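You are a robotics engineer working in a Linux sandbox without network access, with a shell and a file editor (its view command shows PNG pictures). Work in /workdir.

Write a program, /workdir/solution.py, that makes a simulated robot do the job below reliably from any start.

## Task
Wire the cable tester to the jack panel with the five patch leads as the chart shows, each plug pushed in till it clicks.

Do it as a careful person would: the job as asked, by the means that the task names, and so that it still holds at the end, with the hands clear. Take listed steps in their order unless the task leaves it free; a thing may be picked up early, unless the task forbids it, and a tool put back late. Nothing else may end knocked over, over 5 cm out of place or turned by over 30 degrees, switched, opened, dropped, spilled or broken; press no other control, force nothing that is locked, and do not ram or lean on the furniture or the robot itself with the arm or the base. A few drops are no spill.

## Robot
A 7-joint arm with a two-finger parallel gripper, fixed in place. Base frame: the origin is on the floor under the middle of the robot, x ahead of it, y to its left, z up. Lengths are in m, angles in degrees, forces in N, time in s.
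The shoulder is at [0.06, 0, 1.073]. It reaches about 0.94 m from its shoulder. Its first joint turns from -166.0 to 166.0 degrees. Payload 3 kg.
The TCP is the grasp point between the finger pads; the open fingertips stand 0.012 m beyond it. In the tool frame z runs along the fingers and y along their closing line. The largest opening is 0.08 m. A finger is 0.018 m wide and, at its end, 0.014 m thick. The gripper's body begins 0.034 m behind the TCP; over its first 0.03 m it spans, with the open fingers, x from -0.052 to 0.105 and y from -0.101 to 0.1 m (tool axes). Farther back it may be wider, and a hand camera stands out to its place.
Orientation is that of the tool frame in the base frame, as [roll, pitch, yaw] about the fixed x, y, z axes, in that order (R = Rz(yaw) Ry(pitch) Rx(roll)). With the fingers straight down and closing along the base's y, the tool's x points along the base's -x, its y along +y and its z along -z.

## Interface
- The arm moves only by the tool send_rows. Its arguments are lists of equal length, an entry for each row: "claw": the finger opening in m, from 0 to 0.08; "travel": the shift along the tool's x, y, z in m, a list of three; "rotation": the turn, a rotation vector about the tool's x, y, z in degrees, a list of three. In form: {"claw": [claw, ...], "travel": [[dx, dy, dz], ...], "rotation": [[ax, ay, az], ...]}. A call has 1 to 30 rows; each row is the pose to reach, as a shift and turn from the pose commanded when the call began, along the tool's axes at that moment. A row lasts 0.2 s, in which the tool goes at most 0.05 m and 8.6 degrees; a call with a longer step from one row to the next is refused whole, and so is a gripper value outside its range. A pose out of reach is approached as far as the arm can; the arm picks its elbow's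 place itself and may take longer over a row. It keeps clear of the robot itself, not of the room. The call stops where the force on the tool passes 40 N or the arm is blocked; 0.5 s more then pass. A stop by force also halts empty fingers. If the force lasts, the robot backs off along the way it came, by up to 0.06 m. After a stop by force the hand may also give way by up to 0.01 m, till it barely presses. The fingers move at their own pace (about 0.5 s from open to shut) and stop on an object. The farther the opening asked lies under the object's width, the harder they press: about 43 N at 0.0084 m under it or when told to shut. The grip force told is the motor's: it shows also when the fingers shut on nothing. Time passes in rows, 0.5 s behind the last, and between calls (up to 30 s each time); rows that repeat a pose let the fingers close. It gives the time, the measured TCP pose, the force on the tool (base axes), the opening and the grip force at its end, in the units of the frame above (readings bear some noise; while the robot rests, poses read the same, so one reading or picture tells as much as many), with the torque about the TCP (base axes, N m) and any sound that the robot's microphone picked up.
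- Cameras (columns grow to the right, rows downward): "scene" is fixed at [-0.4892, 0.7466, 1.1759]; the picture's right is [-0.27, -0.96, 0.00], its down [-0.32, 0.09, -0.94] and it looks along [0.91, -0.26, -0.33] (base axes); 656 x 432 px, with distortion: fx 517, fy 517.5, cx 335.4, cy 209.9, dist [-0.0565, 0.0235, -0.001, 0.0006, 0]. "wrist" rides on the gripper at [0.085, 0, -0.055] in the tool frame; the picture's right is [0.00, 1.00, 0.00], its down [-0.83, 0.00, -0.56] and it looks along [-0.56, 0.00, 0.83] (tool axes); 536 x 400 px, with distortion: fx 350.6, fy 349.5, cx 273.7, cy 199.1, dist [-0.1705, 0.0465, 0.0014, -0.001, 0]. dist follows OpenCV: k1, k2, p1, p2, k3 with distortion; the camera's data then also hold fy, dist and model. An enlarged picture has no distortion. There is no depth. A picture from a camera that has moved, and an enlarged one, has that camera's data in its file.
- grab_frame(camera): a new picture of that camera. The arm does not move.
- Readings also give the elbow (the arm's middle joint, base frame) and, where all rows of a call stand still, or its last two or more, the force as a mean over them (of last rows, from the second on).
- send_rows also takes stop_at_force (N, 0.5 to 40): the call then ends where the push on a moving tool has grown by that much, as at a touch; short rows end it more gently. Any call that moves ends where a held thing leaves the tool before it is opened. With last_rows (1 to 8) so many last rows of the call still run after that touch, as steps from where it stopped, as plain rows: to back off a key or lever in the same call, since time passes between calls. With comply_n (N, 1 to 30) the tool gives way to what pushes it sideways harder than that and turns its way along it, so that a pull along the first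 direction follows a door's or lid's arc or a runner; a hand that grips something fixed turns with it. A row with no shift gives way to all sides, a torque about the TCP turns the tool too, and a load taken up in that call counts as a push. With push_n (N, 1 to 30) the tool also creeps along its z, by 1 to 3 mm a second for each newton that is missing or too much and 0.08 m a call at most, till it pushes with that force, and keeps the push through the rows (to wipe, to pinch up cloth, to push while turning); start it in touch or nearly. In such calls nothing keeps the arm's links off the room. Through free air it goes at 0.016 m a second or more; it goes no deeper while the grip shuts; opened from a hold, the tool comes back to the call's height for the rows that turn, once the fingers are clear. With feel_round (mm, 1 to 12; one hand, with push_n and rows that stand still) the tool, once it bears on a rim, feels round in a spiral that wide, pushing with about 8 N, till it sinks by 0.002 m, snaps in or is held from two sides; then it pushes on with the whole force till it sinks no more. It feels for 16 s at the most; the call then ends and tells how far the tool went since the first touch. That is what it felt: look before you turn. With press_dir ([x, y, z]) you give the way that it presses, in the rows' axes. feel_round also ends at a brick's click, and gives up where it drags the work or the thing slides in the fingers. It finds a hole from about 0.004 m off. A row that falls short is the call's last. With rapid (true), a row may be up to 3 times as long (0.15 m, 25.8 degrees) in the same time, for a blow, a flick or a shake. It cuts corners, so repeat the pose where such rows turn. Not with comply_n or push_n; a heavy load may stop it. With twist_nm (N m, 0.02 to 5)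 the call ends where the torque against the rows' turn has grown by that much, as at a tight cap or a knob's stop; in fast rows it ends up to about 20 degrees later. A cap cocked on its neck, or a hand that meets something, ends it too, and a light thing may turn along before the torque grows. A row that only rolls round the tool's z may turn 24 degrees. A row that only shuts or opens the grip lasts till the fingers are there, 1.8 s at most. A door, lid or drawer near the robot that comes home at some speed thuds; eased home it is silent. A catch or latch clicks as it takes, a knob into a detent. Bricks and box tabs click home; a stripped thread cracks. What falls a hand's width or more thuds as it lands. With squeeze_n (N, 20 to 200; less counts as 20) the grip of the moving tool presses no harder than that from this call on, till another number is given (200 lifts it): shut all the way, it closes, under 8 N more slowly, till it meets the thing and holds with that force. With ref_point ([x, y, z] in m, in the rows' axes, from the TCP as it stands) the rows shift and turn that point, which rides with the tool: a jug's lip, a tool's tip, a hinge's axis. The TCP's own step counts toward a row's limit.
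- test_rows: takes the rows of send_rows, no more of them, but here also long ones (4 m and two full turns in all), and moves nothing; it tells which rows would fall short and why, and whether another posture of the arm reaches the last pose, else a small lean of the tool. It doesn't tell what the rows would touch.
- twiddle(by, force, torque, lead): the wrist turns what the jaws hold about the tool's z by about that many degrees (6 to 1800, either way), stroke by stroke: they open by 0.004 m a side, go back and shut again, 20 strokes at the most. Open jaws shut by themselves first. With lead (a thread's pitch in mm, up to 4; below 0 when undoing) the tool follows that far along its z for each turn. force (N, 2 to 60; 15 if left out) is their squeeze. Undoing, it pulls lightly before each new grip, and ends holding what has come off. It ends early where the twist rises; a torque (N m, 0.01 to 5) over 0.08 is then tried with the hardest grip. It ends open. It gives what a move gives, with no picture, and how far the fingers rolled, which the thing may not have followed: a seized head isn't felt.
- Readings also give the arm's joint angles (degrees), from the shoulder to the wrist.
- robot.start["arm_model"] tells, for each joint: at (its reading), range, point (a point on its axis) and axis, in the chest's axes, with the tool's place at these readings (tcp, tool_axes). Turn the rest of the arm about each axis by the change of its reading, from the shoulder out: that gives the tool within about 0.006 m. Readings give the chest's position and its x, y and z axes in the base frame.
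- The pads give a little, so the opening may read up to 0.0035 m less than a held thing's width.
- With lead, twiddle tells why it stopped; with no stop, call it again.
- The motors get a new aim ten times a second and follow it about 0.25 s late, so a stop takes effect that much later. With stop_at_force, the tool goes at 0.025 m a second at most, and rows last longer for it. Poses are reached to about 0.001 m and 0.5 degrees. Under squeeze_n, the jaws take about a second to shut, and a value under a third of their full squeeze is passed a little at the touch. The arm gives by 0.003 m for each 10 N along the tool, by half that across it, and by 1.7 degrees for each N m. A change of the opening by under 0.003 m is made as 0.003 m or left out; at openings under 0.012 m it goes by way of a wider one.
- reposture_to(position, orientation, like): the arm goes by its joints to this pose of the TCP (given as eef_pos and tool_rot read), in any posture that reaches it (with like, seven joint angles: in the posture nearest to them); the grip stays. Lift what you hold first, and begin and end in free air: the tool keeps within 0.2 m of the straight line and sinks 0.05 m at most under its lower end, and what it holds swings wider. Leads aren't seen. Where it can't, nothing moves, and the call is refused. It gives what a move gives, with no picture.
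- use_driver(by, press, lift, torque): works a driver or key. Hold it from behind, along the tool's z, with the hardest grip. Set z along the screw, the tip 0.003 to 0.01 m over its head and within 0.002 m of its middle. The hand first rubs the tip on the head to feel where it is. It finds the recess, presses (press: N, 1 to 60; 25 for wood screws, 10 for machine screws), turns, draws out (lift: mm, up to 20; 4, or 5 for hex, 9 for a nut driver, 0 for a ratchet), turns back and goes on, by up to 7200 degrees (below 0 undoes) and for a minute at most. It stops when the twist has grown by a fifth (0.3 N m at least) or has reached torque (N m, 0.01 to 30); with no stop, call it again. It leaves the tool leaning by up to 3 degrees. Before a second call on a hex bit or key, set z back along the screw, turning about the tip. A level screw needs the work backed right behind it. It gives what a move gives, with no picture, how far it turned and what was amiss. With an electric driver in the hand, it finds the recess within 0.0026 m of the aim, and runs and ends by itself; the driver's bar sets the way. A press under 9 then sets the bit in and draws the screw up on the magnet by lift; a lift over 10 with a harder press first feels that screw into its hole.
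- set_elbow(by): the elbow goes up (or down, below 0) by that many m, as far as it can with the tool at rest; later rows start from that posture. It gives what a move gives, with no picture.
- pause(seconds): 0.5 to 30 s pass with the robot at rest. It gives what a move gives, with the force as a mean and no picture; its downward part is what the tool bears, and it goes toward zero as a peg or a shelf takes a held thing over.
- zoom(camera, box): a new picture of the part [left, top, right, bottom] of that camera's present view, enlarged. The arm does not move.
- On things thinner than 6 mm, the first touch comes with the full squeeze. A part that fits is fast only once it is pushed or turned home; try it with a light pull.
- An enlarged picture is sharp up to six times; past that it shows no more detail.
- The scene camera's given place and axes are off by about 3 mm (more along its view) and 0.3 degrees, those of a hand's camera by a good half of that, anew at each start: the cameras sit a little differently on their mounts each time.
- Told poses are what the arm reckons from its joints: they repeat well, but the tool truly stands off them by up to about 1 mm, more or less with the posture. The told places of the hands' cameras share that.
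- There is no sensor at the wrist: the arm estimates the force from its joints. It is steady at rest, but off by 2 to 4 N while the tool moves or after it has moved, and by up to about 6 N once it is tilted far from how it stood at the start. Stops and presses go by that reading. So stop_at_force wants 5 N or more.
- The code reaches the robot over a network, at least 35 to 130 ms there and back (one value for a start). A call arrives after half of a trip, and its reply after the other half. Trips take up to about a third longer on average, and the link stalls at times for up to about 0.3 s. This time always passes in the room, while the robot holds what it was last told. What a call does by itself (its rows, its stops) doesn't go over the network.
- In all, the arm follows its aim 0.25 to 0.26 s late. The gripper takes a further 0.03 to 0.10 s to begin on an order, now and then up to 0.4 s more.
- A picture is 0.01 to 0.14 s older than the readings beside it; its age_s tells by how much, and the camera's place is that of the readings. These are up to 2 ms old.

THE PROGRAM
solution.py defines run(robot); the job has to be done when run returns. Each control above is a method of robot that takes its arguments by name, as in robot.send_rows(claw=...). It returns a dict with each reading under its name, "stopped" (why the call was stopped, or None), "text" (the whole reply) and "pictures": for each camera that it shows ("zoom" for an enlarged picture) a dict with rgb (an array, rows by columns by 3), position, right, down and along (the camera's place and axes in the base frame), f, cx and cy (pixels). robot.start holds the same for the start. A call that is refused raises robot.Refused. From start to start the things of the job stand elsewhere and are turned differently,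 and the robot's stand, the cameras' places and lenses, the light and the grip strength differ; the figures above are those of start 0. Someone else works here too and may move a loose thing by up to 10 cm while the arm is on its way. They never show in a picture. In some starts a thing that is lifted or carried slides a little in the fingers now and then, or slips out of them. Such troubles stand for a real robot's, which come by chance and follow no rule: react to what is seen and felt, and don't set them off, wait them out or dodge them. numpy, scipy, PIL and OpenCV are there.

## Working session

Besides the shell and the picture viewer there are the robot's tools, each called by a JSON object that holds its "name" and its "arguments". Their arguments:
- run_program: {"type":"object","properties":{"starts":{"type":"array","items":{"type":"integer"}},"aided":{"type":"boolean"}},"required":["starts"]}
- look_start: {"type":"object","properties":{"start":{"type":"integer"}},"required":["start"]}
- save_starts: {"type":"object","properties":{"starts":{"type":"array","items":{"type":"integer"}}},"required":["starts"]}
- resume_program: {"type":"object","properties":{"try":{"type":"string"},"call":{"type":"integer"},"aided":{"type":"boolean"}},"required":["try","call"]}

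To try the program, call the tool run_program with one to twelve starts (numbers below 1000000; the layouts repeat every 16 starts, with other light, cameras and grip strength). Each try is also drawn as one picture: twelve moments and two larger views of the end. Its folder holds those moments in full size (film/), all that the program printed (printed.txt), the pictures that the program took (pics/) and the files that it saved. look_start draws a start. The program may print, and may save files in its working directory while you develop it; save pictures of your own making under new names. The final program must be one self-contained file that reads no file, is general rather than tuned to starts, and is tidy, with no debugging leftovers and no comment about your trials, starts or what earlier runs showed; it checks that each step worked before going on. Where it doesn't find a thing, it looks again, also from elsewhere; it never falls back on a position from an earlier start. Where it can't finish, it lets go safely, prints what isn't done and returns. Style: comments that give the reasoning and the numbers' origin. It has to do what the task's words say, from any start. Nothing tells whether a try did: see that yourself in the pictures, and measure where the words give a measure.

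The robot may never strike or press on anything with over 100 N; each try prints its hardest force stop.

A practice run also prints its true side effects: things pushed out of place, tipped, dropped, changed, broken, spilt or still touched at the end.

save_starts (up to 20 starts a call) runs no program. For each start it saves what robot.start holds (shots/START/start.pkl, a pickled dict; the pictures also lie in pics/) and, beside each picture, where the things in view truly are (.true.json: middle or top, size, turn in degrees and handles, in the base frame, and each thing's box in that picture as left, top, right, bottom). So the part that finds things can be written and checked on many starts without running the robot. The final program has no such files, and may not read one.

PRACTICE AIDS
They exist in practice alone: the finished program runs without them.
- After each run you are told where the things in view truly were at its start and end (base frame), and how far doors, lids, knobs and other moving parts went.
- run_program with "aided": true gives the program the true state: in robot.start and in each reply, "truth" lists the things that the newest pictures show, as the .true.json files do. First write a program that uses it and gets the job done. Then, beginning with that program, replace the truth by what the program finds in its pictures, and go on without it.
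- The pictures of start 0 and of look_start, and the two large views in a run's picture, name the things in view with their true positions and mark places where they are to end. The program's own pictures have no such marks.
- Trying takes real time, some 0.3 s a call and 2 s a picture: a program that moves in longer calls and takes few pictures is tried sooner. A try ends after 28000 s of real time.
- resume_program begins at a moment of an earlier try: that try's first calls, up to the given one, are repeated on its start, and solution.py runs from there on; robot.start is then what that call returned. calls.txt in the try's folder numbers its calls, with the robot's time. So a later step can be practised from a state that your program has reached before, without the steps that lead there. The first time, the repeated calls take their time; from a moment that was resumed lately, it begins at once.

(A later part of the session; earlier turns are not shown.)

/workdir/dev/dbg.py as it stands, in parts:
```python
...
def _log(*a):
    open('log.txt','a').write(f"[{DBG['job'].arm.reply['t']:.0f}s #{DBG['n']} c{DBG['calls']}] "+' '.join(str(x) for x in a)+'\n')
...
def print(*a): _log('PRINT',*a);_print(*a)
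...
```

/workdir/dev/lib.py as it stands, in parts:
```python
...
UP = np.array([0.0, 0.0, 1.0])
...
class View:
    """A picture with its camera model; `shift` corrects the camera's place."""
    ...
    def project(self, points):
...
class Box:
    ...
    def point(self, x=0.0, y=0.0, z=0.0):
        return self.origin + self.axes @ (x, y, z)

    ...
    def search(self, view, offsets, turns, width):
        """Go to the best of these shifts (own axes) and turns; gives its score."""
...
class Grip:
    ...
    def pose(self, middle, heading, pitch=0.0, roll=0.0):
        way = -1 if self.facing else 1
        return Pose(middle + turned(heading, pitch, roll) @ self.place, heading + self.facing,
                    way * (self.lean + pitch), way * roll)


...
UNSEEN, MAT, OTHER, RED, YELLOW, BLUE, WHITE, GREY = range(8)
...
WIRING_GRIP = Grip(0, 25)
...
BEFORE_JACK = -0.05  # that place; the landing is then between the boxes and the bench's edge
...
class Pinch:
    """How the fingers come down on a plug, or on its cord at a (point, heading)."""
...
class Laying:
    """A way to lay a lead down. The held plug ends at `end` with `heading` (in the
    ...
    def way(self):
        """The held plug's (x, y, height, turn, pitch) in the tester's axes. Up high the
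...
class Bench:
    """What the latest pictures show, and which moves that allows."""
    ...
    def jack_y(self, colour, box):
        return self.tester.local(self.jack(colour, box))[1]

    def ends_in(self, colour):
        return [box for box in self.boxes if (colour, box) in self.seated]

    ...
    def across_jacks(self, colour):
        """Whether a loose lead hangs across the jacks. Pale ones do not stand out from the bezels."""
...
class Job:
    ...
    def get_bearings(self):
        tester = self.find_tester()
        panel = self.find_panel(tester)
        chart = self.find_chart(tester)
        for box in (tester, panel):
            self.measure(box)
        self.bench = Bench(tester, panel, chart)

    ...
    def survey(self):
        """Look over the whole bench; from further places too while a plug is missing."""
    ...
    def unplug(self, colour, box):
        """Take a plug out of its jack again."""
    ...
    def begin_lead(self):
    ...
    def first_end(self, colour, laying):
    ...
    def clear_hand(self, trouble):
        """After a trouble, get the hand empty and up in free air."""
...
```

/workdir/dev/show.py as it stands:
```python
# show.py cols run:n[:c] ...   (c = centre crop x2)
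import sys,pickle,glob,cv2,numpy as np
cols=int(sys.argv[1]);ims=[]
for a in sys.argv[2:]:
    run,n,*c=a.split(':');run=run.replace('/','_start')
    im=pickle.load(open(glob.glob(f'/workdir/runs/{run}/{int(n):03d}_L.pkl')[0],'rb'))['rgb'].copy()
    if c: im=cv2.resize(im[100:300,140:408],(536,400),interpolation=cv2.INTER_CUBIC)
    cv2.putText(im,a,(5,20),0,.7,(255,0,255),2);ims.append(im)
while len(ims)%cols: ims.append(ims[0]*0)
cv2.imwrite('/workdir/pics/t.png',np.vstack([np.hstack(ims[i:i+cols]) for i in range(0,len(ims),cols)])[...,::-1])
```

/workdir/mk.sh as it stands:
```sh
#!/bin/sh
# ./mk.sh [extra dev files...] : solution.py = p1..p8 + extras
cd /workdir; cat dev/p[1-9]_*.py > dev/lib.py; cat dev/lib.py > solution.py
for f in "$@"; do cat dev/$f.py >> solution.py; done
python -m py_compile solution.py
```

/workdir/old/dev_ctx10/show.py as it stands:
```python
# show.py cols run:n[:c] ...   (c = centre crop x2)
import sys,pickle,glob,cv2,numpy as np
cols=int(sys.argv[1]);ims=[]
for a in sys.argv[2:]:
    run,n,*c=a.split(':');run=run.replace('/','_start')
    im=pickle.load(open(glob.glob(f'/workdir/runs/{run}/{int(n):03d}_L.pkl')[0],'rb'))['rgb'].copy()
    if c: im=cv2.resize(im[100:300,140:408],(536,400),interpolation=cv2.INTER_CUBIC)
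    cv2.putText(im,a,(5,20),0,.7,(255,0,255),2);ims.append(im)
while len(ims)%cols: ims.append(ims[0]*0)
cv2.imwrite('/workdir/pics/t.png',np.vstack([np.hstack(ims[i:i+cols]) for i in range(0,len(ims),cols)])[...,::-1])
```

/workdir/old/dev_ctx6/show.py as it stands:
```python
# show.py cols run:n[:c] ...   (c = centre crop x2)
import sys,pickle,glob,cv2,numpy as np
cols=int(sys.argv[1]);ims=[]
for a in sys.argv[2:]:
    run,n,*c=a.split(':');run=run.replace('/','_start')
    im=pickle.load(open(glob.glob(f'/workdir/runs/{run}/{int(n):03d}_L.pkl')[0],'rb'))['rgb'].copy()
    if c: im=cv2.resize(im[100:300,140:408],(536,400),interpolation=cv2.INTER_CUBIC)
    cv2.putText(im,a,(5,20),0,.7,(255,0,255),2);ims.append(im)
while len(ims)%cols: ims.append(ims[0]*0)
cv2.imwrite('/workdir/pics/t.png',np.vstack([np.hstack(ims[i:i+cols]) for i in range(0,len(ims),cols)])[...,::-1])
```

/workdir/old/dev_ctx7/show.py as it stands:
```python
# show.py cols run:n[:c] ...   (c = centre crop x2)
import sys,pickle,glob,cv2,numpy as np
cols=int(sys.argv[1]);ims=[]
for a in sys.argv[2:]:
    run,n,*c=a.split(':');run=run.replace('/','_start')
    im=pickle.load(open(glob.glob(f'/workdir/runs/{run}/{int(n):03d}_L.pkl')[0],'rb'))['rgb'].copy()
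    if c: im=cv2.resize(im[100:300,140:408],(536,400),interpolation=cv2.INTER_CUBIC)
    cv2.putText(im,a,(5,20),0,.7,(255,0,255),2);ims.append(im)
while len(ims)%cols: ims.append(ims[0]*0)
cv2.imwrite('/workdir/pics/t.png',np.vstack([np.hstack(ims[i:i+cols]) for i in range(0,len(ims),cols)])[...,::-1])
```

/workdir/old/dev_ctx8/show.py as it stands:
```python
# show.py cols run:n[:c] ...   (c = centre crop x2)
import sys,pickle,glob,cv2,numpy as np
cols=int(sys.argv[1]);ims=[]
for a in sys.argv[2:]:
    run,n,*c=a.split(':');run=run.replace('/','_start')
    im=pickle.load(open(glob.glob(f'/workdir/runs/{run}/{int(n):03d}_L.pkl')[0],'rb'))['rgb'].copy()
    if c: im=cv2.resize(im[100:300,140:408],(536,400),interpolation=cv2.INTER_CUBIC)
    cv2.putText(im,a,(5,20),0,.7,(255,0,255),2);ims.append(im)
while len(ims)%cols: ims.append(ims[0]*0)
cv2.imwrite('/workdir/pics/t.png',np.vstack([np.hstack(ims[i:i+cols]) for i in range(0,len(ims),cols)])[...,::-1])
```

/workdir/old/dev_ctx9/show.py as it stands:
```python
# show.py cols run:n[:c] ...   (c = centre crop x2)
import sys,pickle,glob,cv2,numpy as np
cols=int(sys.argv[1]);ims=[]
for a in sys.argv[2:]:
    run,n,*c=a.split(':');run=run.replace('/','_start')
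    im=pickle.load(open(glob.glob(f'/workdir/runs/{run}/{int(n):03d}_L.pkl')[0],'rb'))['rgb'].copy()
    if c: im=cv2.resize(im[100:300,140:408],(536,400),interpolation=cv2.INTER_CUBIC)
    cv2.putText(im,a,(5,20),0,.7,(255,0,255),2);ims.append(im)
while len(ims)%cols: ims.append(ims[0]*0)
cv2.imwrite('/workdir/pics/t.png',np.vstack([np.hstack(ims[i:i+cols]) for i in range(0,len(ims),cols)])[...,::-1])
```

View /workdir/pics/t.png

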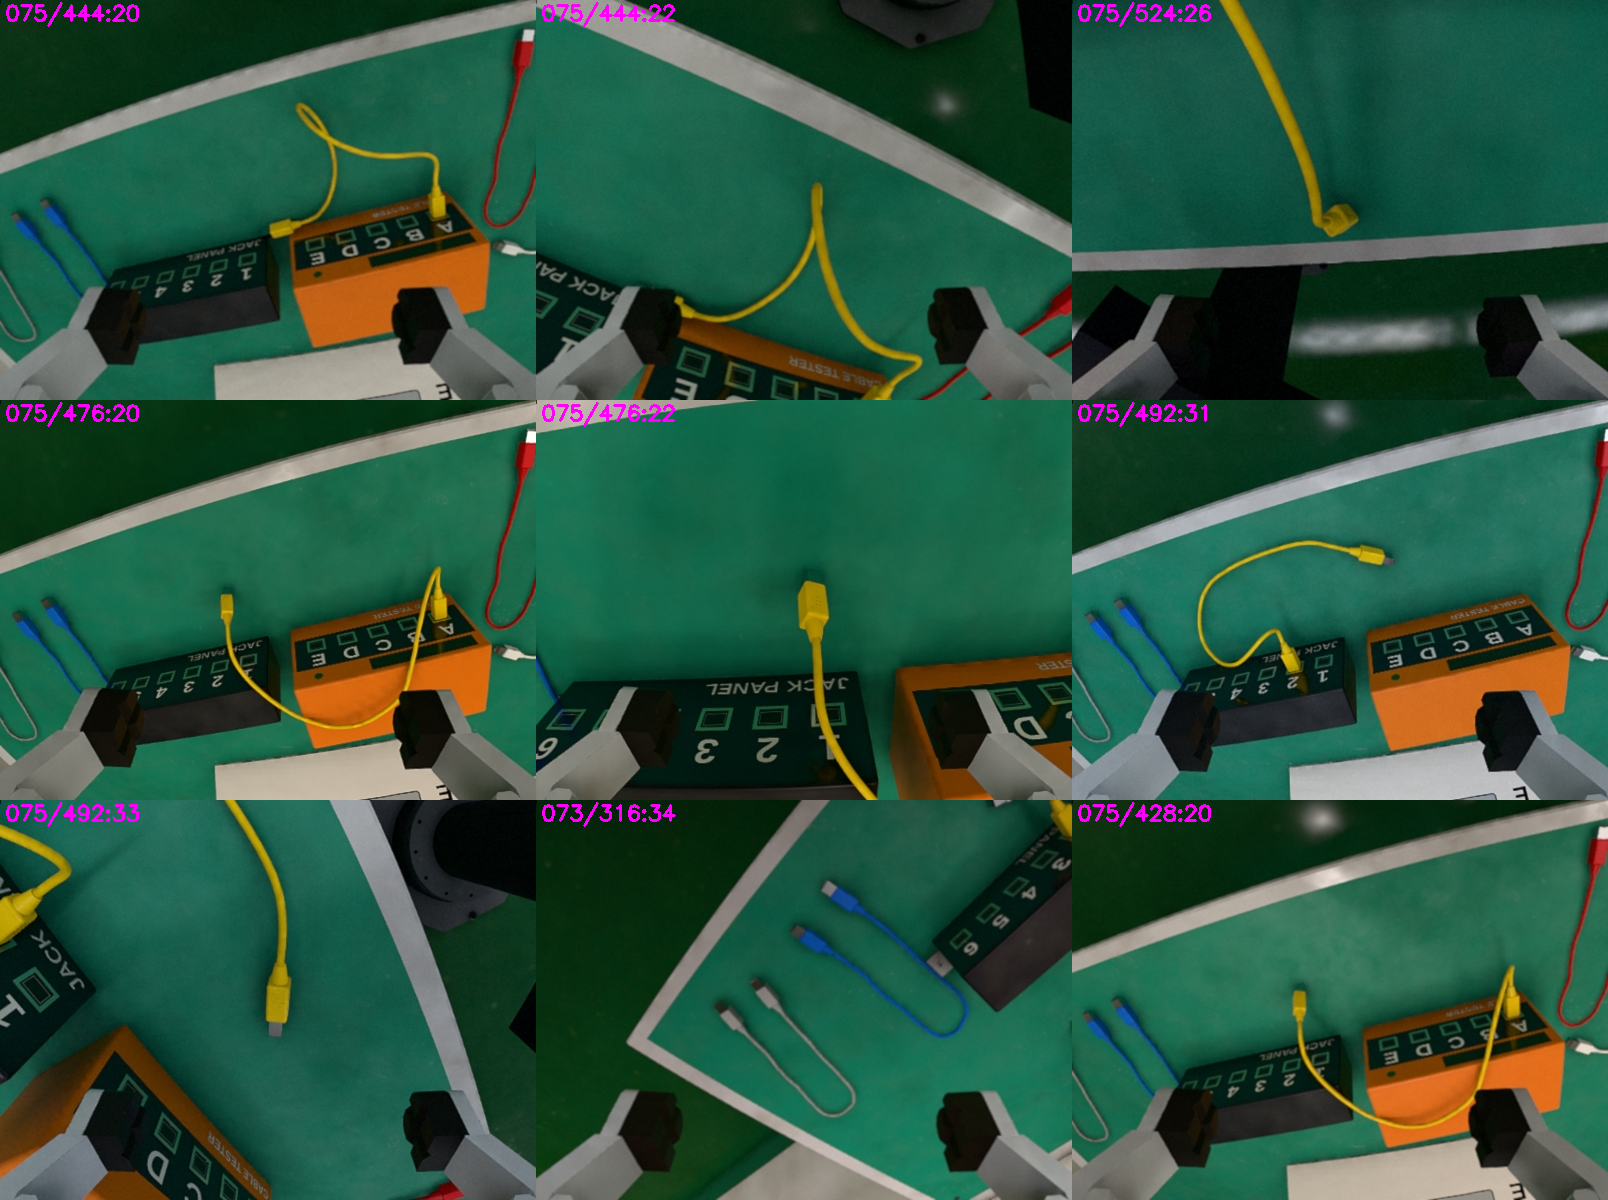

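```bash
cd /workdir && cat > dev/tablay.py <<'EOF'
import glob,re,sys
for d in sorted(glob.glob('/workdir/runs/'+sys.argv[1]+'_start*')):
    n=int(d.split('start')[1])
    if n%16!=12: continue
    try: L=open(d+'/log.txt').read().split('\n')
    except: continue
    out=[];lay=None;col=None
    for i,l in enumerate(L):
        if ' take ' in l: col=l.split(' take ')[1].split()[0]
        if 'UNPLUG' in l: col=l.split('UNPLUG ')[1].split()[0]
        if ' lay ' in l and 'PRINT' not in l and col=='yellow': lay=l.split(' lay ')[1].split()
        if 'survey' in l and lay:
            pos=re.findall(r'y\[(-?\d+),(-?\d+)\]h(-?\d+)',l)
            if float(lay[1])<0 or len(sys.argv)>2: out.append(f"{lay[0][0].upper()}{'+' if float(lay[1])>0 else ''}{lay[2][2:]}:"+(f"{pos[0][2]}" if pos else '?'))
            lay=None
    print(d[-12:],' '.join(out))
EOF
python dev/tablay.py '07[1-9]'
```

```text
071_start140 T34:-109 P28:-105
071_start156 T34:-64 P28:-118
071_start172 T34:-176 P28:-17 P31:-88
071_start188 K14:127 P28:-111
071_start204 T34:-17 P28:-99
071_start220 K14:163 K14:154 P28:-24 K14:135 P31:-23 P25:-47 T28:-39 P22:-41 T25:-58 P34:0 T31:-51
073_start236 T34:-60
073_start252 T31:-4
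073_start268 T34:180 P28:161
073_start284 T34:-124
073_start300 T34:-103
073_start316 T34:-120 P28:-124
074_start332 P28:-107 T28:-127 P31:-128
074_start348 
074_start364 T28:-93 P28:-128
074_start380 T28:? P28:-107
074_start396 
074_start412 T28:-54
075_start428 T28:161
075_start444 T28:-155 P28:-160 T31:177 P31:-177 T25:-16
075_start460 T28:165 P28:90 T31:174
075_start476 T28:161 P28:165 T31:171 P28:-159 T25:159 P31:-180 T22:146 P25:156 T28:-139
075_start492 T28:162 P28:155 T31:121 P31:151 T25:93 P28:145 T22:59 P28:145 T28:93 P25:142 T34:110 P25:142 T25:117 P25:136 T31:108 P28:142 T22:89 P31:-170
075_start508 T28:159
075_start524 T28:161 P28:-152
075_start540 T28:163 P28:161 T31:126 P31:171 T25:148 P28:171 T22:146 P31:178 T34:-137
```

```bash
cd /workdir && python - <<'EOF'
import re,subprocess
args=[]
for run in ('074/364','074/380','073/316','075/476','075/492','075/540'):
    L=open('runs/'+run.replace('/','_start')+'/log.txt').read().split('\n')
    want=['lay panel 1 ','lay panel -1 0.28']
    for w in want:
        i=next(k for k,l in enumerate(L) if w in l)
        s=next(l for l in L[i:] if 'survey' in l)
        n=int(re.search(r'#(\d+)',s).group(1));k=int(s.split('survey ')[1].split()[0])
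        args.append(f'{run}:{n-k+2}')
print(args)
subprocess.run(['python','dev/show.py','4']+args)
import cv2
im=cv2.imread('pics/t.png');cv2.imwrite('pics/t.png',cv2.resize(im,None,fx=.75,fy=.75,interpolation=cv2.INTER_AREA))
EOF
```

```text
['074/364:35', '074/364:53', '074/380:35', '074/380:53', '073/316:25', '073/316:47', '075/476:31', '075/476:57', '075/492:31', '075/492:53', '075/540:39', '075/540:65']
```

View /workdir/pics/t.png

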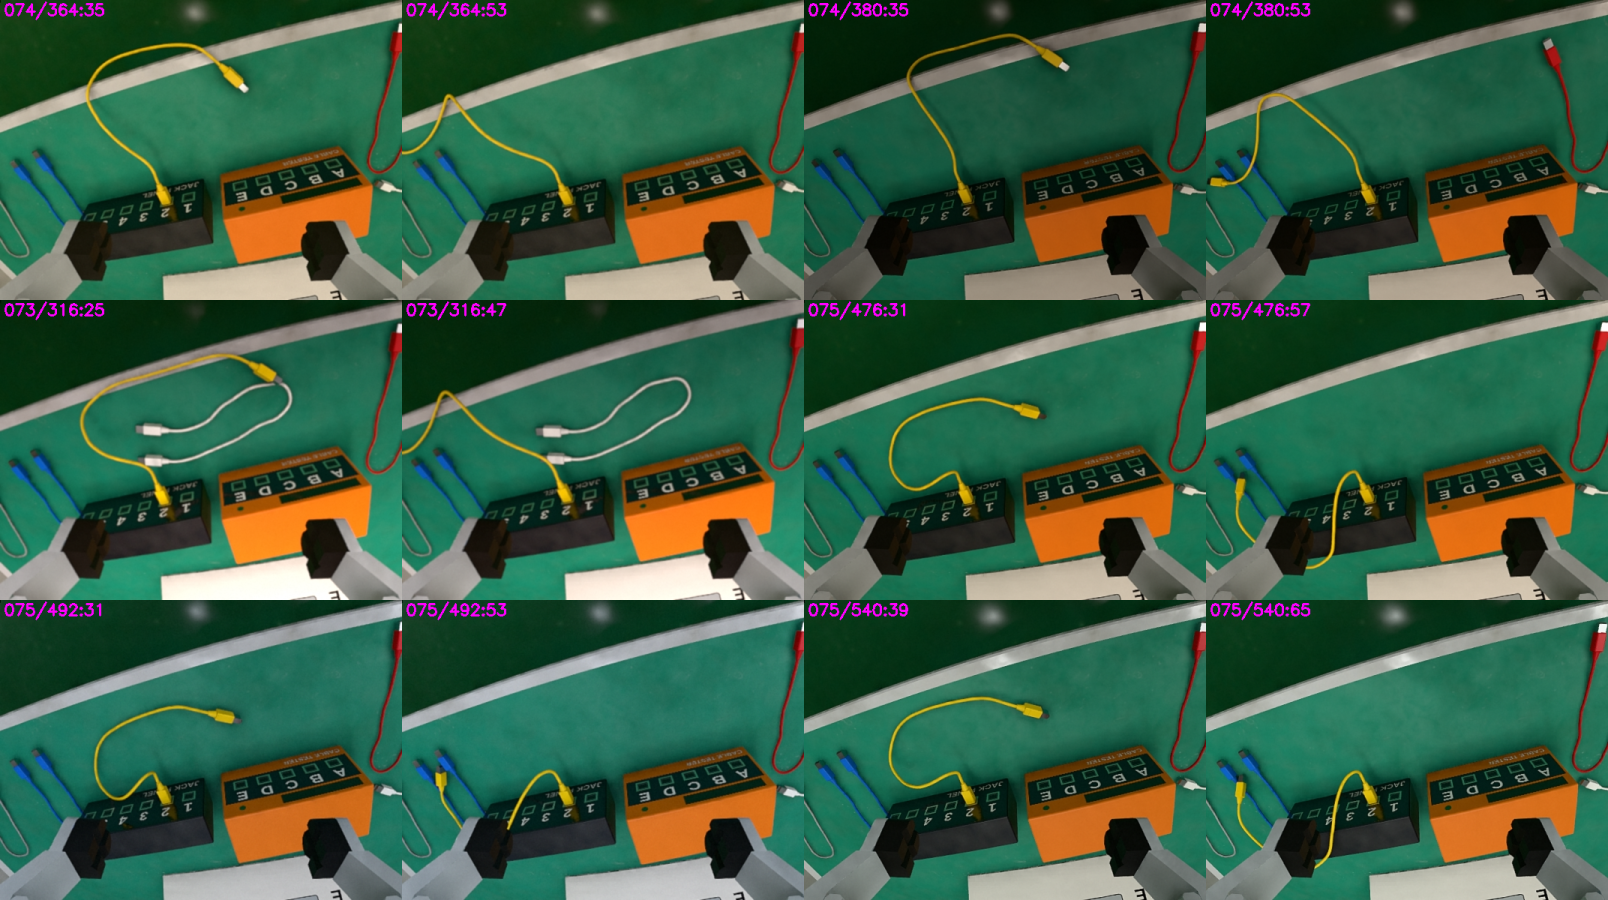

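```bash
cd /workdir; cat > dev/e_x.py <<'EOF'

import random, os
def run(robot):
    rng=random.Random(int(robot.start['pictures']['scene']['rgb'].astype(int).sum()))
    skew,chord=rng.choice([(-30,),(-15,-30),(30,)]),rng.choice([0.28,0.34])
    job=Job(robot);job.get_bearings();B=job.bench
    _log('EXP',skew,chord)
    wp=Bench.wiring_pinch
    def wiring_pinch(self,plug):
        if self.across_jacks(plug.colour): return next(filter(self.fits,(Pinch(plug,WIRING_GRIP,s) for s in skew)),None)
        return wp(self,plug)
    Bench.wiring_pinch=wiring_pinch
    shots=[0]
    def shot(tag,at):
        v=View(robot.start['pictures']['scene']);u=v.project(np.array(at));shots[0]+=1
        w=130;box=[int(np.clip(u[0]-w,0,656-2*w)),int(np.clip(u[1]-w*.66,0,432-1.32*w))];box+= [box[0]+2*w,box[1]+int(1.32*w)]
        r=robot.zoom(camera='scene',box=box);cv2.imwrite(f'z{shots[0]:02d}_{tag}.png',r['pictures']['zoom']['rgb'][...,::-1])
    carry=Job.carry
    def c2(self,*way):
        if len(way)==4 and self.held.plug.colour==YELLOW and way[0].position[2]>1.1: shot('hang',self.arm.pose.position-0.12*UP)
        carry(self,*way)
    Job.carry=c2
    fe=Job.first_end
    def f2(self,colour,laying): 
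        if not self.laid[colour]: laying=Laying((BEFORE_JACK,B.jack_y(YELLOW,B.tester)),0,-1,chord,B.tester)
        fe(self,colour,laying)
    Job.first_end=f2
    for _ in range(7):
        try:
            job.survey()
            if B.ends_in(YELLOW): break
            job.begin_lead()
        except Trouble as t:
            print(t);job.clear_hand(t)
    else: return
    shot('laid',B.tester.point(-0.08,-0.05,0.02))
    job.unplug(YELLOW,B.tester)
    job.first_end(YELLOW,Laying((BEFORE_JACK,B.jack_y(YELLOW,B.panel)),0,-1,0.28,B.panel))
    job.survey();shot('laid',B.tester.point(-0.08,-0.25,0.02))
EOF
./mk.sh dbg e_x
```

```text
(no output)
```

{"name": "run_program", "arguments": {"starts": [12,28,44,60,76,92,108,124], "aided": true}}

```text
start 12: the program ran to its end; ended at 377 s after 191 calls; force stops 0; side effects: none; picture: runs/076_start12/film.png
truly, at the start (base frame, m): red patch lead middle [0.264, 0.462, 0.743]; red patch plug middle [0.171, 0.367, 0.746], turned 124.0 degrees; red patch plug middle [0.14, 0.413, 0.746], turned 123.0 degrees; yellow patch lead middle [0.37, 0.395, 0.811]; yellow patch plug middle [0.341, 0.312, 0.747], turned 133.0 degrees; yellow patch plug middle [0.303, 0.353, 0.748], turned 133.0 degrees; white patch lead middle [0.396, 0.23, 0.743]; white patch plug middle [0.512, 0.156, 0.746], turned -154.0 degrees; white patch plug middle [0.462, 0.131, 0.746], turned -154.0 degrees; blue patch lead middle [0.724, 0.062, 0.743]; blue patch plug middle [0.657, -0.051, 0.746], turned 141.0 degrees; blue patch plug middle [0.614, -0.015, 0.746], turned 141.0 degrees; grey patch lead middle [0.848, -0.069, 0.743]; grey patch plug middle [0.748, -0.158, 0.746], turned 120.0 degrees; grey patch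 plug middle [0.721, -0.109, 0.746], turned 120.0 degrees
truly, at the end (base frame, m): red patch lead middle [0.264, 0.462, 0.743]; red patch plug middle [0.171, 0.367, 0.746], turned 123.0 degrees; red patch plug middle [0.14, 0.413, 0.746], turned 123.0 degrees; yellow patch lead middle [0.254, 0.387, 0.759]; yellow patch plug middle [0.272, 0.274, 0.749], turned 63.0 degrees; yellow patch plug middle [0.234, 0.308, 0.749], turned 30.0 degrees; white patch lead middle [0.257, 0.665, 0.744]; white patch plug middle [0.202, 0.543, 0.749], turned 151.0 degrees; blue patch lead middle [0.724, 0.062, 0.743]; blue patch plug middle [0.657, -0.051, 0.746], turned 141.0 degrees; blue patch plug middle [0.614, -0.015, 0.746], turned 141.0 degrees; grey patch lead middle [0.848, -0.069, 0.743]; grey patch plug middle [0.748, -0.158, 0.746], turned 120.0 degrees; grey patch plug middle [0.721, -0.109, 0.746], turned 120.0 degrees
the yellow plug cannot be gripped where it lies
the yellow plug cannot be gripped where it lies
the yellow plug lay on its side

start 28: the program ran to its end; ended at 298 s after 142 calls; force stops 0; side effects: none; picture: runs/076_start28/film.png
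truly, at the start (base frame, m): red patch lead middle [0.264, 0.462, 0.743]; red patch plug middle [0.171, 0.367, 0.746], turned 124.0 degrees; red patch plug middle [0.14, 0.413, 0.746], turned 123.0 degrees; yellow patch lead middle [0.37, 0.394, 0.811]; yellow patch plug middle [0.341, 0.312, 0.747], turned 133.0 degrees; yellow patch plug middle [0.303, 0.353, 0.748], turned 133.0 degrees; white patch lead middle [0.396, 0.23, 0.743]; white patch plug middle [0.512, 0.156, 0.746], turned -154.0 degrees; white patch plug middle [0.462, 0.131, 0.746], turned -154.0 degrees; blue patch lead middle [0.724, 0.062, 0.743]; blue patch plug middle [0.657, -0.051, 0.746], turned 141.0 degrees; blue patch plug middle [0.614, -0.016, 0.746], turned 141.0 degrees; grey patch lead middle [0.848, -0.069, 0.743]; grey patch plug middle [0.748, -0.158, 0.746], turned 120.0 degrees; grey patch plug middle [0.721, -0.109, 0.746], turned 120.0 degrees
truly, at the end (base frame, m): red patch lead middle [0.264, 0.462, 0.743]; red patch plug middle [0.171, 0.367, 0.746], turned 124.0 degrees; red patch plug middle [0.14, 0.413, 0.746], turned 123.0 degrees; yellow patch lead middle [0.637, 0.136, 0.798]; yellow patch plug middle [0.541, 0.19, 0.785], turned -45.0 degrees; yellow patch plug middle [0.666, 0.011, 0.749], turned 63.0 degrees; white patch lead middle [0.259, 0.661, 0.744]; white patch plug middle [0.359, 0.544, 0.746], turned -170.0 degrees; white patch plug middle [0.201, 0.541, 0.749], turned 150.0 degrees; blue patch lead middle [0.724, 0.062, 0.743]; blue patch plug middle [0.657, -0.051, 0.746], turned 141.0 degrees; blue patch plug middle [0.614, -0.016, 0.746], turned 141.0 degrees; grey patch lead middle [0.848, -0.069, 0.743]; grey patch plug middle [0.748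, -0.158, 0.746], turned 120.0 degrees; grey patch plug middle [0.721, -0.109, 0.746], turned 120.0 degrees

start 44: the program ran to its end; ended at 312 s after 143 calls; force stops 0; side effects: none; picture: runs/076_start44/film.png
truly, at the start (base frame, m): red patch lead middle [0.264, 0.462, 0.743]; red patch plug middle [0.171, 0.367, 0.746], turned 124.0 degrees; red patch plug middle [0.14, 0.413, 0.746], turned 123.0 degrees; yellow patch lead middle [0.37, 0.394, 0.811]; yellow patch plug middle [0.341, 0.312, 0.747], turned 133.0 degrees; yellow patch plug middle [0.303, 0.353, 0.748], turned 133.0 degrees; white patch lead middle [0.396, 0.23, 0.743]; white patch plug middle [0.512, 0.156, 0.746], turned -154.0 degrees; white patch plug middle [0.462, 0.131, 0.746], turned -154.0 degrees; blue patch lead middle [0.724, 0.062, 0.743]; blue patch plug middle [0.657, -0.051, 0.746], turned 141.0 degrees; blue patch plug middle [0.614, -0.016, 0.746], turned 141.0 degrees; grey patch lead middle [0.848, -0.069, 0.743]; grey patch plug middle [0.748, -0.158, 0.746], turned 120.0 degrees; grey patch plug middle [0.721, -0.109, 0.746], turned 120.0 degrees
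truly, at the end (base frame, m): red patch lead middle [0.264, 0.462, 0.743]; red patch plug middle [0.171, 0.367, 0.746], turned 124.0 degrees; red patch plug middle [0.14, 0.413, 0.746], turned 123.0 degrees; yellow patch lead middle [0.515, 0.015, 0.783]; yellow patch plug middle [0.541, 0.19, 0.785], turned -45.0 degrees; yellow patch plug middle [0.659, -0.016, 0.748], turned -74.0 degrees; white patch lead middle [0.254, 0.664, 0.744]; white patch plug middle [0.362, 0.554, 0.746], turned -167.0 degrees; white patch plug middle [0.2, 0.541, 0.749], turned 151.0 degrees; blue patch lead middle [0.724, 0.062, 0.743]; blue patch plug middle [0.657, -0.051, 0.746], turned 141.0 degrees; blue patch plug middle [0.613, -0.015, 0.746], turned 140.0 degrees; grey patch lead middle [0.848, -0.069, 0.743]; grey patch plug middle [0.748, -0.158, 0.746], turned 120.0 degrees; grey patch plug middle [0.721, -0.109, 0.746], turned 120.0 degrees

start 60: the program ran to its end; ended at 325 s after 146 calls; force stops 1, the hardest at 40 N; side effects: none; picture: runs/076_start60/film.png
truly, at the start (base frame, m): red patch lead middle [0.264, 0.462, 0.743]; red patch plug middle [0.171, 0.367, 0.746], turned 124.0 degrees; red patch plug middle [0.14, 0.413, 0.746], turned 123.0 degrees; yellow patch lead middle [0.37, 0.394, 0.811]; yellow patch plug middle [0.341, 0.312, 0.747], turned 133.0 degrees; yellow patch plug middle [0.303, 0.353, 0.748], turned 133.0 degrees; white patch lead middle [0.396, 0.23, 0.743]; white patch plug middle [0.512, 0.156, 0.746], turned -154.0 degrees; white patch plug middle [0.462, 0.131, 0.746], turned -154.0 degrees; blue patch lead middle [0.724, 0.062, 0.743]; blue patch plug middle [0.657, -0.051, 0.746], turned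 141.0 degrees; blue patch plug middle [0.614, -0.016, 0.746], turned 141.0 degrees; grey patch lead middle [0.848, -0.069, 0.743]; grey patch plug middle [0.748, -0.158, 0.746], turned 120.0 degrees; grey patch plug middle [0.721, -0.109, 0.746], turned 120.0 degrees
truly, at the end (base frame, m): red patch lead middle [0.264, 0.462, 0.743]; red patch plug middle [0.171, 0.367, 0.746], turned 124.0 degrees; red patch plug middle [0.14, 0.413, 0.746], turned 123.0 degrees; yellow patch lead middle [0.529, 0.004, 0.775]; yellow patch plug middle [0.541, 0.19, 0.785], turned -44.0 degrees; yellow patch plug middle [0.69, -0.091, 0.749], turned -110.0 degrees; white patch lead middle [0.261, 0.665, 0.744]; white patch plug middle [0.367, 0.553, 0.746], turned -167.0 degrees; white patch plug middle [0.203, 0.543, 0.749], turned 150.0 degrees; blue patch lead middle [0.724, 0.062, 0.743]; blue patch plug middle [0.657, -0.051, 0.746], turned 142.0 degrees; blue patch plug middle [0.614, -0.016, 0.746], turned 141.0 degrees; grey patch lead middle [0.848, -0.069, 0.743]; grey patch plug middle [0.748, -0.158, 0.746], turned 120.0 degrees; grey patch plug middle [0.721, -0.109, 0.746], turned 120.0 degrees

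start 76: the program ran to its end; ended at 430 s after 210 calls; force stops 0; side effects: none; picture: runs/076_start76/film.png
truly, at the start (base frame, m): red patch lead middle [0.264, 0.462, 0.743]; red patch plug middle [0.171, 0.367, 0.746], turned 124.0 degrees; red patch plug middle [0.14, 0.413, 0.746], turned 123.0 degrees; yellow patch lead middle [0.37, 0.395, 0.811]; yellow patch plug middle [0.341, 0.312, 0.747], turned 133.0 degrees; yellow patch plug middle [0.303, 0.353, 0.748], turned 133.0 degrees; white patch lead middle [0.396, 0.23, 0.743]; white patch plug middle [0.512, 0.156, 0.746], turned -154.0 degrees; white patch plug middle [0.462, 0.131, 0.746], turned -154.0 degrees; blue patch lead middle [0.724, 0.062, 0.743]; blue patch plug middle [0.657, -0.051, 0.746], turned 141.0 degrees; blue patch plug middle [0.614, -0.015, 0.746], turned 141.0 degrees; grey patch lead middle [0.848, -0.069, 0.743]; grey patch plug middle [0.748, -0.158, 0.746], turned 120.0 degrees; grey patch plug middle [0.721, -0.109, 0.746], turned 120.0 degrees
truly, at the end (base frame, m): red patch lead middle [0.264, 0.462, 0.743]; red patch plug middle [0.171, 0.367, 0.746], turned 124.0 degrees; red patch plug middle [0.14, 0.413, 0.746], turned 123.0 degrees; yellow patch lead middle [0.257, 0.382, 0.76]; yellow patch plug middle [0.275, 0.267, 0.749], turned 63.0 degrees; yellow patch plug middle [0.236, 0.304, 0.749], turned 32.0 degrees; white patch lead middle [0.251, 0.664, 0.744]; white patch plug middle [0.362, 0.556, 0.746], turned -165.0 degrees; white patch plug middle [0.199, 0.54, 0.749], turned 151.0 degrees; blue patch lead middle [0.333, 0.186, 0.749]; blue patch plug middle [0.432, 0.299, 0.785], turned -44.0 degrees; blue patch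 plug middle [0.467, 0.124, 0.746], turned -92.0 degrees; grey patch lead middle [0.848, -0.069, 0.743]; grey patch plug middle [0.748, -0.158, 0.746], turned 120.0 degrees; grey patch plug middle [0.721, -0.109, 0.746], turned 120.0 degrees; wiring chart middle [0.729, 0.516, 0.873], turned -48.0 degrees
the yellow plug cannot be gripped where it lies
the yellow plug lay on its side

start 92: the program ran to its end; ended at 386 s after 187 calls; force stops 0; side effects: none; picture: runs/076_start92/film.png
truly, at the start (base frame, m): red patch lead middle [0.264, 0.462, 0.743]; red patch plug middle [0.171, 0.367, 0.746], turned 124.0 degrees; red patch plug middle [0.14, 0.413, 0.746], turned 123.0 degrees; yellow patch lead middle [0.37, 0.394, 0.811]; yellow patch plug middle [0.341, 0.312, 0.747], turned 133.0 degrees; yellow patch plug middle [0.303, 0.353, 0.748], turned 133.0 degrees; white patch lead middle [0.396, 0.23, 0.743]; white patch plug middle [0.512, 0.156, 0.746], turned -154.0 degrees; white patch plug middle [0.462, 0.131, 0.746], turned -154.0 degrees; blue patch lead middle [0.724, 0.062, 0.743]; blue patch plug middle [0.657, -0.051, 0.746], turned 141.0 degrees; blue patch plug middle [0.614, -0.016, 0.746], turned 141.0 degrees; grey patch lead middle [0.848, -0.069, 0.743]; grey patch plug middle [0.748, -0.158, 0.746], turned 120.0 degrees; grey patch plug middle [0.721, -0.109, 0.746], turned 120.0 degrees; wiring chart middle [0.729, 0.515, 0.873], turned -48.0 degrees
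truly, at the end (base frame, m): red patch lead middle [0.264, 0.461, 0.743]; red patch plug middle [0.17, 0.366, 0.746], turned 122.0 degrees; red patch plug middle [0.14, 0.413, 0.746], turned 123.0 degrees; yellow patch lead middle [0.234, 0.341, 0.752]; yellow patch plug middle [0.287, 0.245, 0.751], turned 91.0 degrees; yellow patch plug middle [0.234, 0.276, 0.753], turned -171.0 degrees; white patch lead middle [0.256, 0.663, 0.744]; white patch plug middle [0.364, 0.554, 0.746], turned -167.0 degrees; white patch plug middle [0.2, 0.541, 0.749], turned 151.0 degrees; blue patch lead middle [0.726, 0.059, 0.743]; blue patch plug middle [0.657, -0.051, 0.746], turned 141.0 degrees; blue patch plug middle [0.634, -0.035, 0.746], turned 152.0 degrees; grey patch lead middle [0.345, 0.177, 0.749]; grey patch plug middle [0.458, 0.274, 0.785], turned -45.0 degrees; grey patch plug middle [0.469, 0.122, 0.746], turned -93.0 degrees; wiring chart middle [0.729, 0.515, 0.873], turned -48.0 degrees
the yellow plug slipped out of the fingers
the fingers did not get down beside the yellow plug
the yellow plug is out of reach

start 108: the program ran to its end; ended at 290 s after 141 calls; force stops 0; side effects: none; picture: runs/076_start108/film.png
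truly, at the start (base frame, m): red patch lead middle [0.264, 0.462, 0.743]; red patch plug middle [0.171, 0.367, 0.746], turned 124.0 degrees; red patch plug middle [0.14, 0.413, 0.746], turned 123.0 degrees; yellow patch lead middle [0.37, 0.395, 0.811]; yellow patch plug middle [0.341, 0.312, 0.747], turned 133.0 degrees; yellow patch plug middle [0.303, 0.353, 0.748], turned 133.0 degrees; white patch lead middle [0.396, 0.23, 0.743]; white patch plug middle [0.512, 0.156, 0.746], turned -154.0 degrees; white patch plug middle [0.462, 0.131, 0.746], turned -154.0 degrees; blue patch lead middle [0.724, 0.062, 0.743]; blue patch plug middle [0.657, -0.051, 0.746], turned 141.0 degrees; blue patch plug middle [0.614, -0.015, 0.746], turned 141.0 degrees; grey patch lead middle [0.848, -0.069, 0.743]; grey patch plug middle [0.748, -0.158, 0.746], turned 120.0 degrees; grey patch plug middle [0.721, -0.109, 0.746], turned 120.0 degrees
truly, at the end (base frame, m): red patch lead middle [0.264, 0.462, 0.743]; red patch plug middle [0.171, 0.367, 0.746], turned 124.0 degrees; red patch plug middle [0.14, 0.413, 0.746], turned 123.0 degrees; yellow patch lead middle [0.633, 0.121, 0.826]; yellow patch plug middle [0.541, 0.19, 0.785], turned -45.0 degrees; yellow patch plug middle [0.662, -0.01, 0.765], turned 4.0 degrees; white patch lead middle [0.258, 0.662, 0.744]; white patch plug middle [0.358, 0.545, 0.746], turned -170.0 degrees; white patch plug middle [0.2, 0.543, 0.749], turned 150.0 degrees; blue patch lead middle [0.724, 0.062, 0.743]; blue patch plug middle [0.657, -0.051, 0.746], turned 141.0 degrees; blue patch plug middle [0.614, -0.015, 0.746], turned 141.0 degrees; grey patch lead middle [0.848, -0.069, 0.743]; grey patch plug middle [0.748, -0.158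, 0.746], turned 120.0 degrees; grey patch plug middle [0.721, -0.109, 0.746], turned 120.0 degrees

start 124: the program ran to its end; ended at 466 s after 223 calls; force stops 0; side effects: none; picture: runs/076_start124/film.png
truly, at the start (base frame, m): red patch lead middle [0.264, 0.462, 0.743]; red patch plug middle [0.171, 0.367, 0.746], turned 124.0 degrees; red patch plug middle [0.14, 0.413, 0.746], turned 123.0 degrees; yellow patch lead middle [0.37, 0.394, 0.811]; yellow patch plug middle [0.341, 0.312, 0.747], turned 133.0 degrees; yellow patch plug middle [0.303, 0.353, 0.748], turned 133.0 degrees; white patch lead middle [0.396, 0.23, 0.743]; white patch plug middle [0.512, 0.156, 0.746], turned -154.0 degrees; white patch plug middle [0.462, 0.131, 0.746], turned -154.0 degrees; blue patch lead middle [0.724, 0.062, 0.743]; blue patch plug middle [0.657, -0.051, 0.746], turned 141.0 degrees; blue patch plug middle [0.614, -0.016, 0.746], turned 141.0 degrees; grey patch lead middle [0.848, -0.069, 0.743]; grey patch plug middle [0.748, -0.158, 0.746], turned 120.0 degrees; grey patch plug middle [0.721, -0.109, 0.746], turned 120.0 degrees
truly, at the end (base frame, m): red patch lead middle [0.338, 0.188, 0.749]; red patch plug middle [0.381, 0.35, 0.785], turned -45.0 degrees; red patch plug middle [0.497, 0.101, 0.746], turned -105.0 degrees; yellow patch lead middle [0.298, 0.456, 0.762]; yellow patch plug middle [0.24, 0.367, 0.75], turned 66.0 degrees; yellow patch plug middle [0.292, 0.352, 0.749], turned 38.0 degrees; white patch lead middle [0.263, 0.257, 0.75]; white patch plug middle [0.158, 0.405, 0.746], turned 5.0 degrees; white patch plug middle [0.407, 0.325, 0.786], turned -45.0 degrees; blue patch lead middle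 [0.724, 0.062, 0.743]; blue patch plug middle [0.657, -0.051, 0.746], turned 141.0 degrees; blue patch plug middle [0.614, -0.016, 0.746], turned 141.0 degrees; grey patch lead middle [0.848, -0.069, 0.743]; grey patch plug middle [0.748, -0.158, 0.746], turned 120.0 degrees; grey patch plug middle [0.721, -0.109, 0.746], turned 120.0 degrees; wiring chart middle [0.729, 0.515, 0.873], turned -48.0 degrees
the yellow plug cannot be gripped where it lies
the yellow plug lay on its side
```

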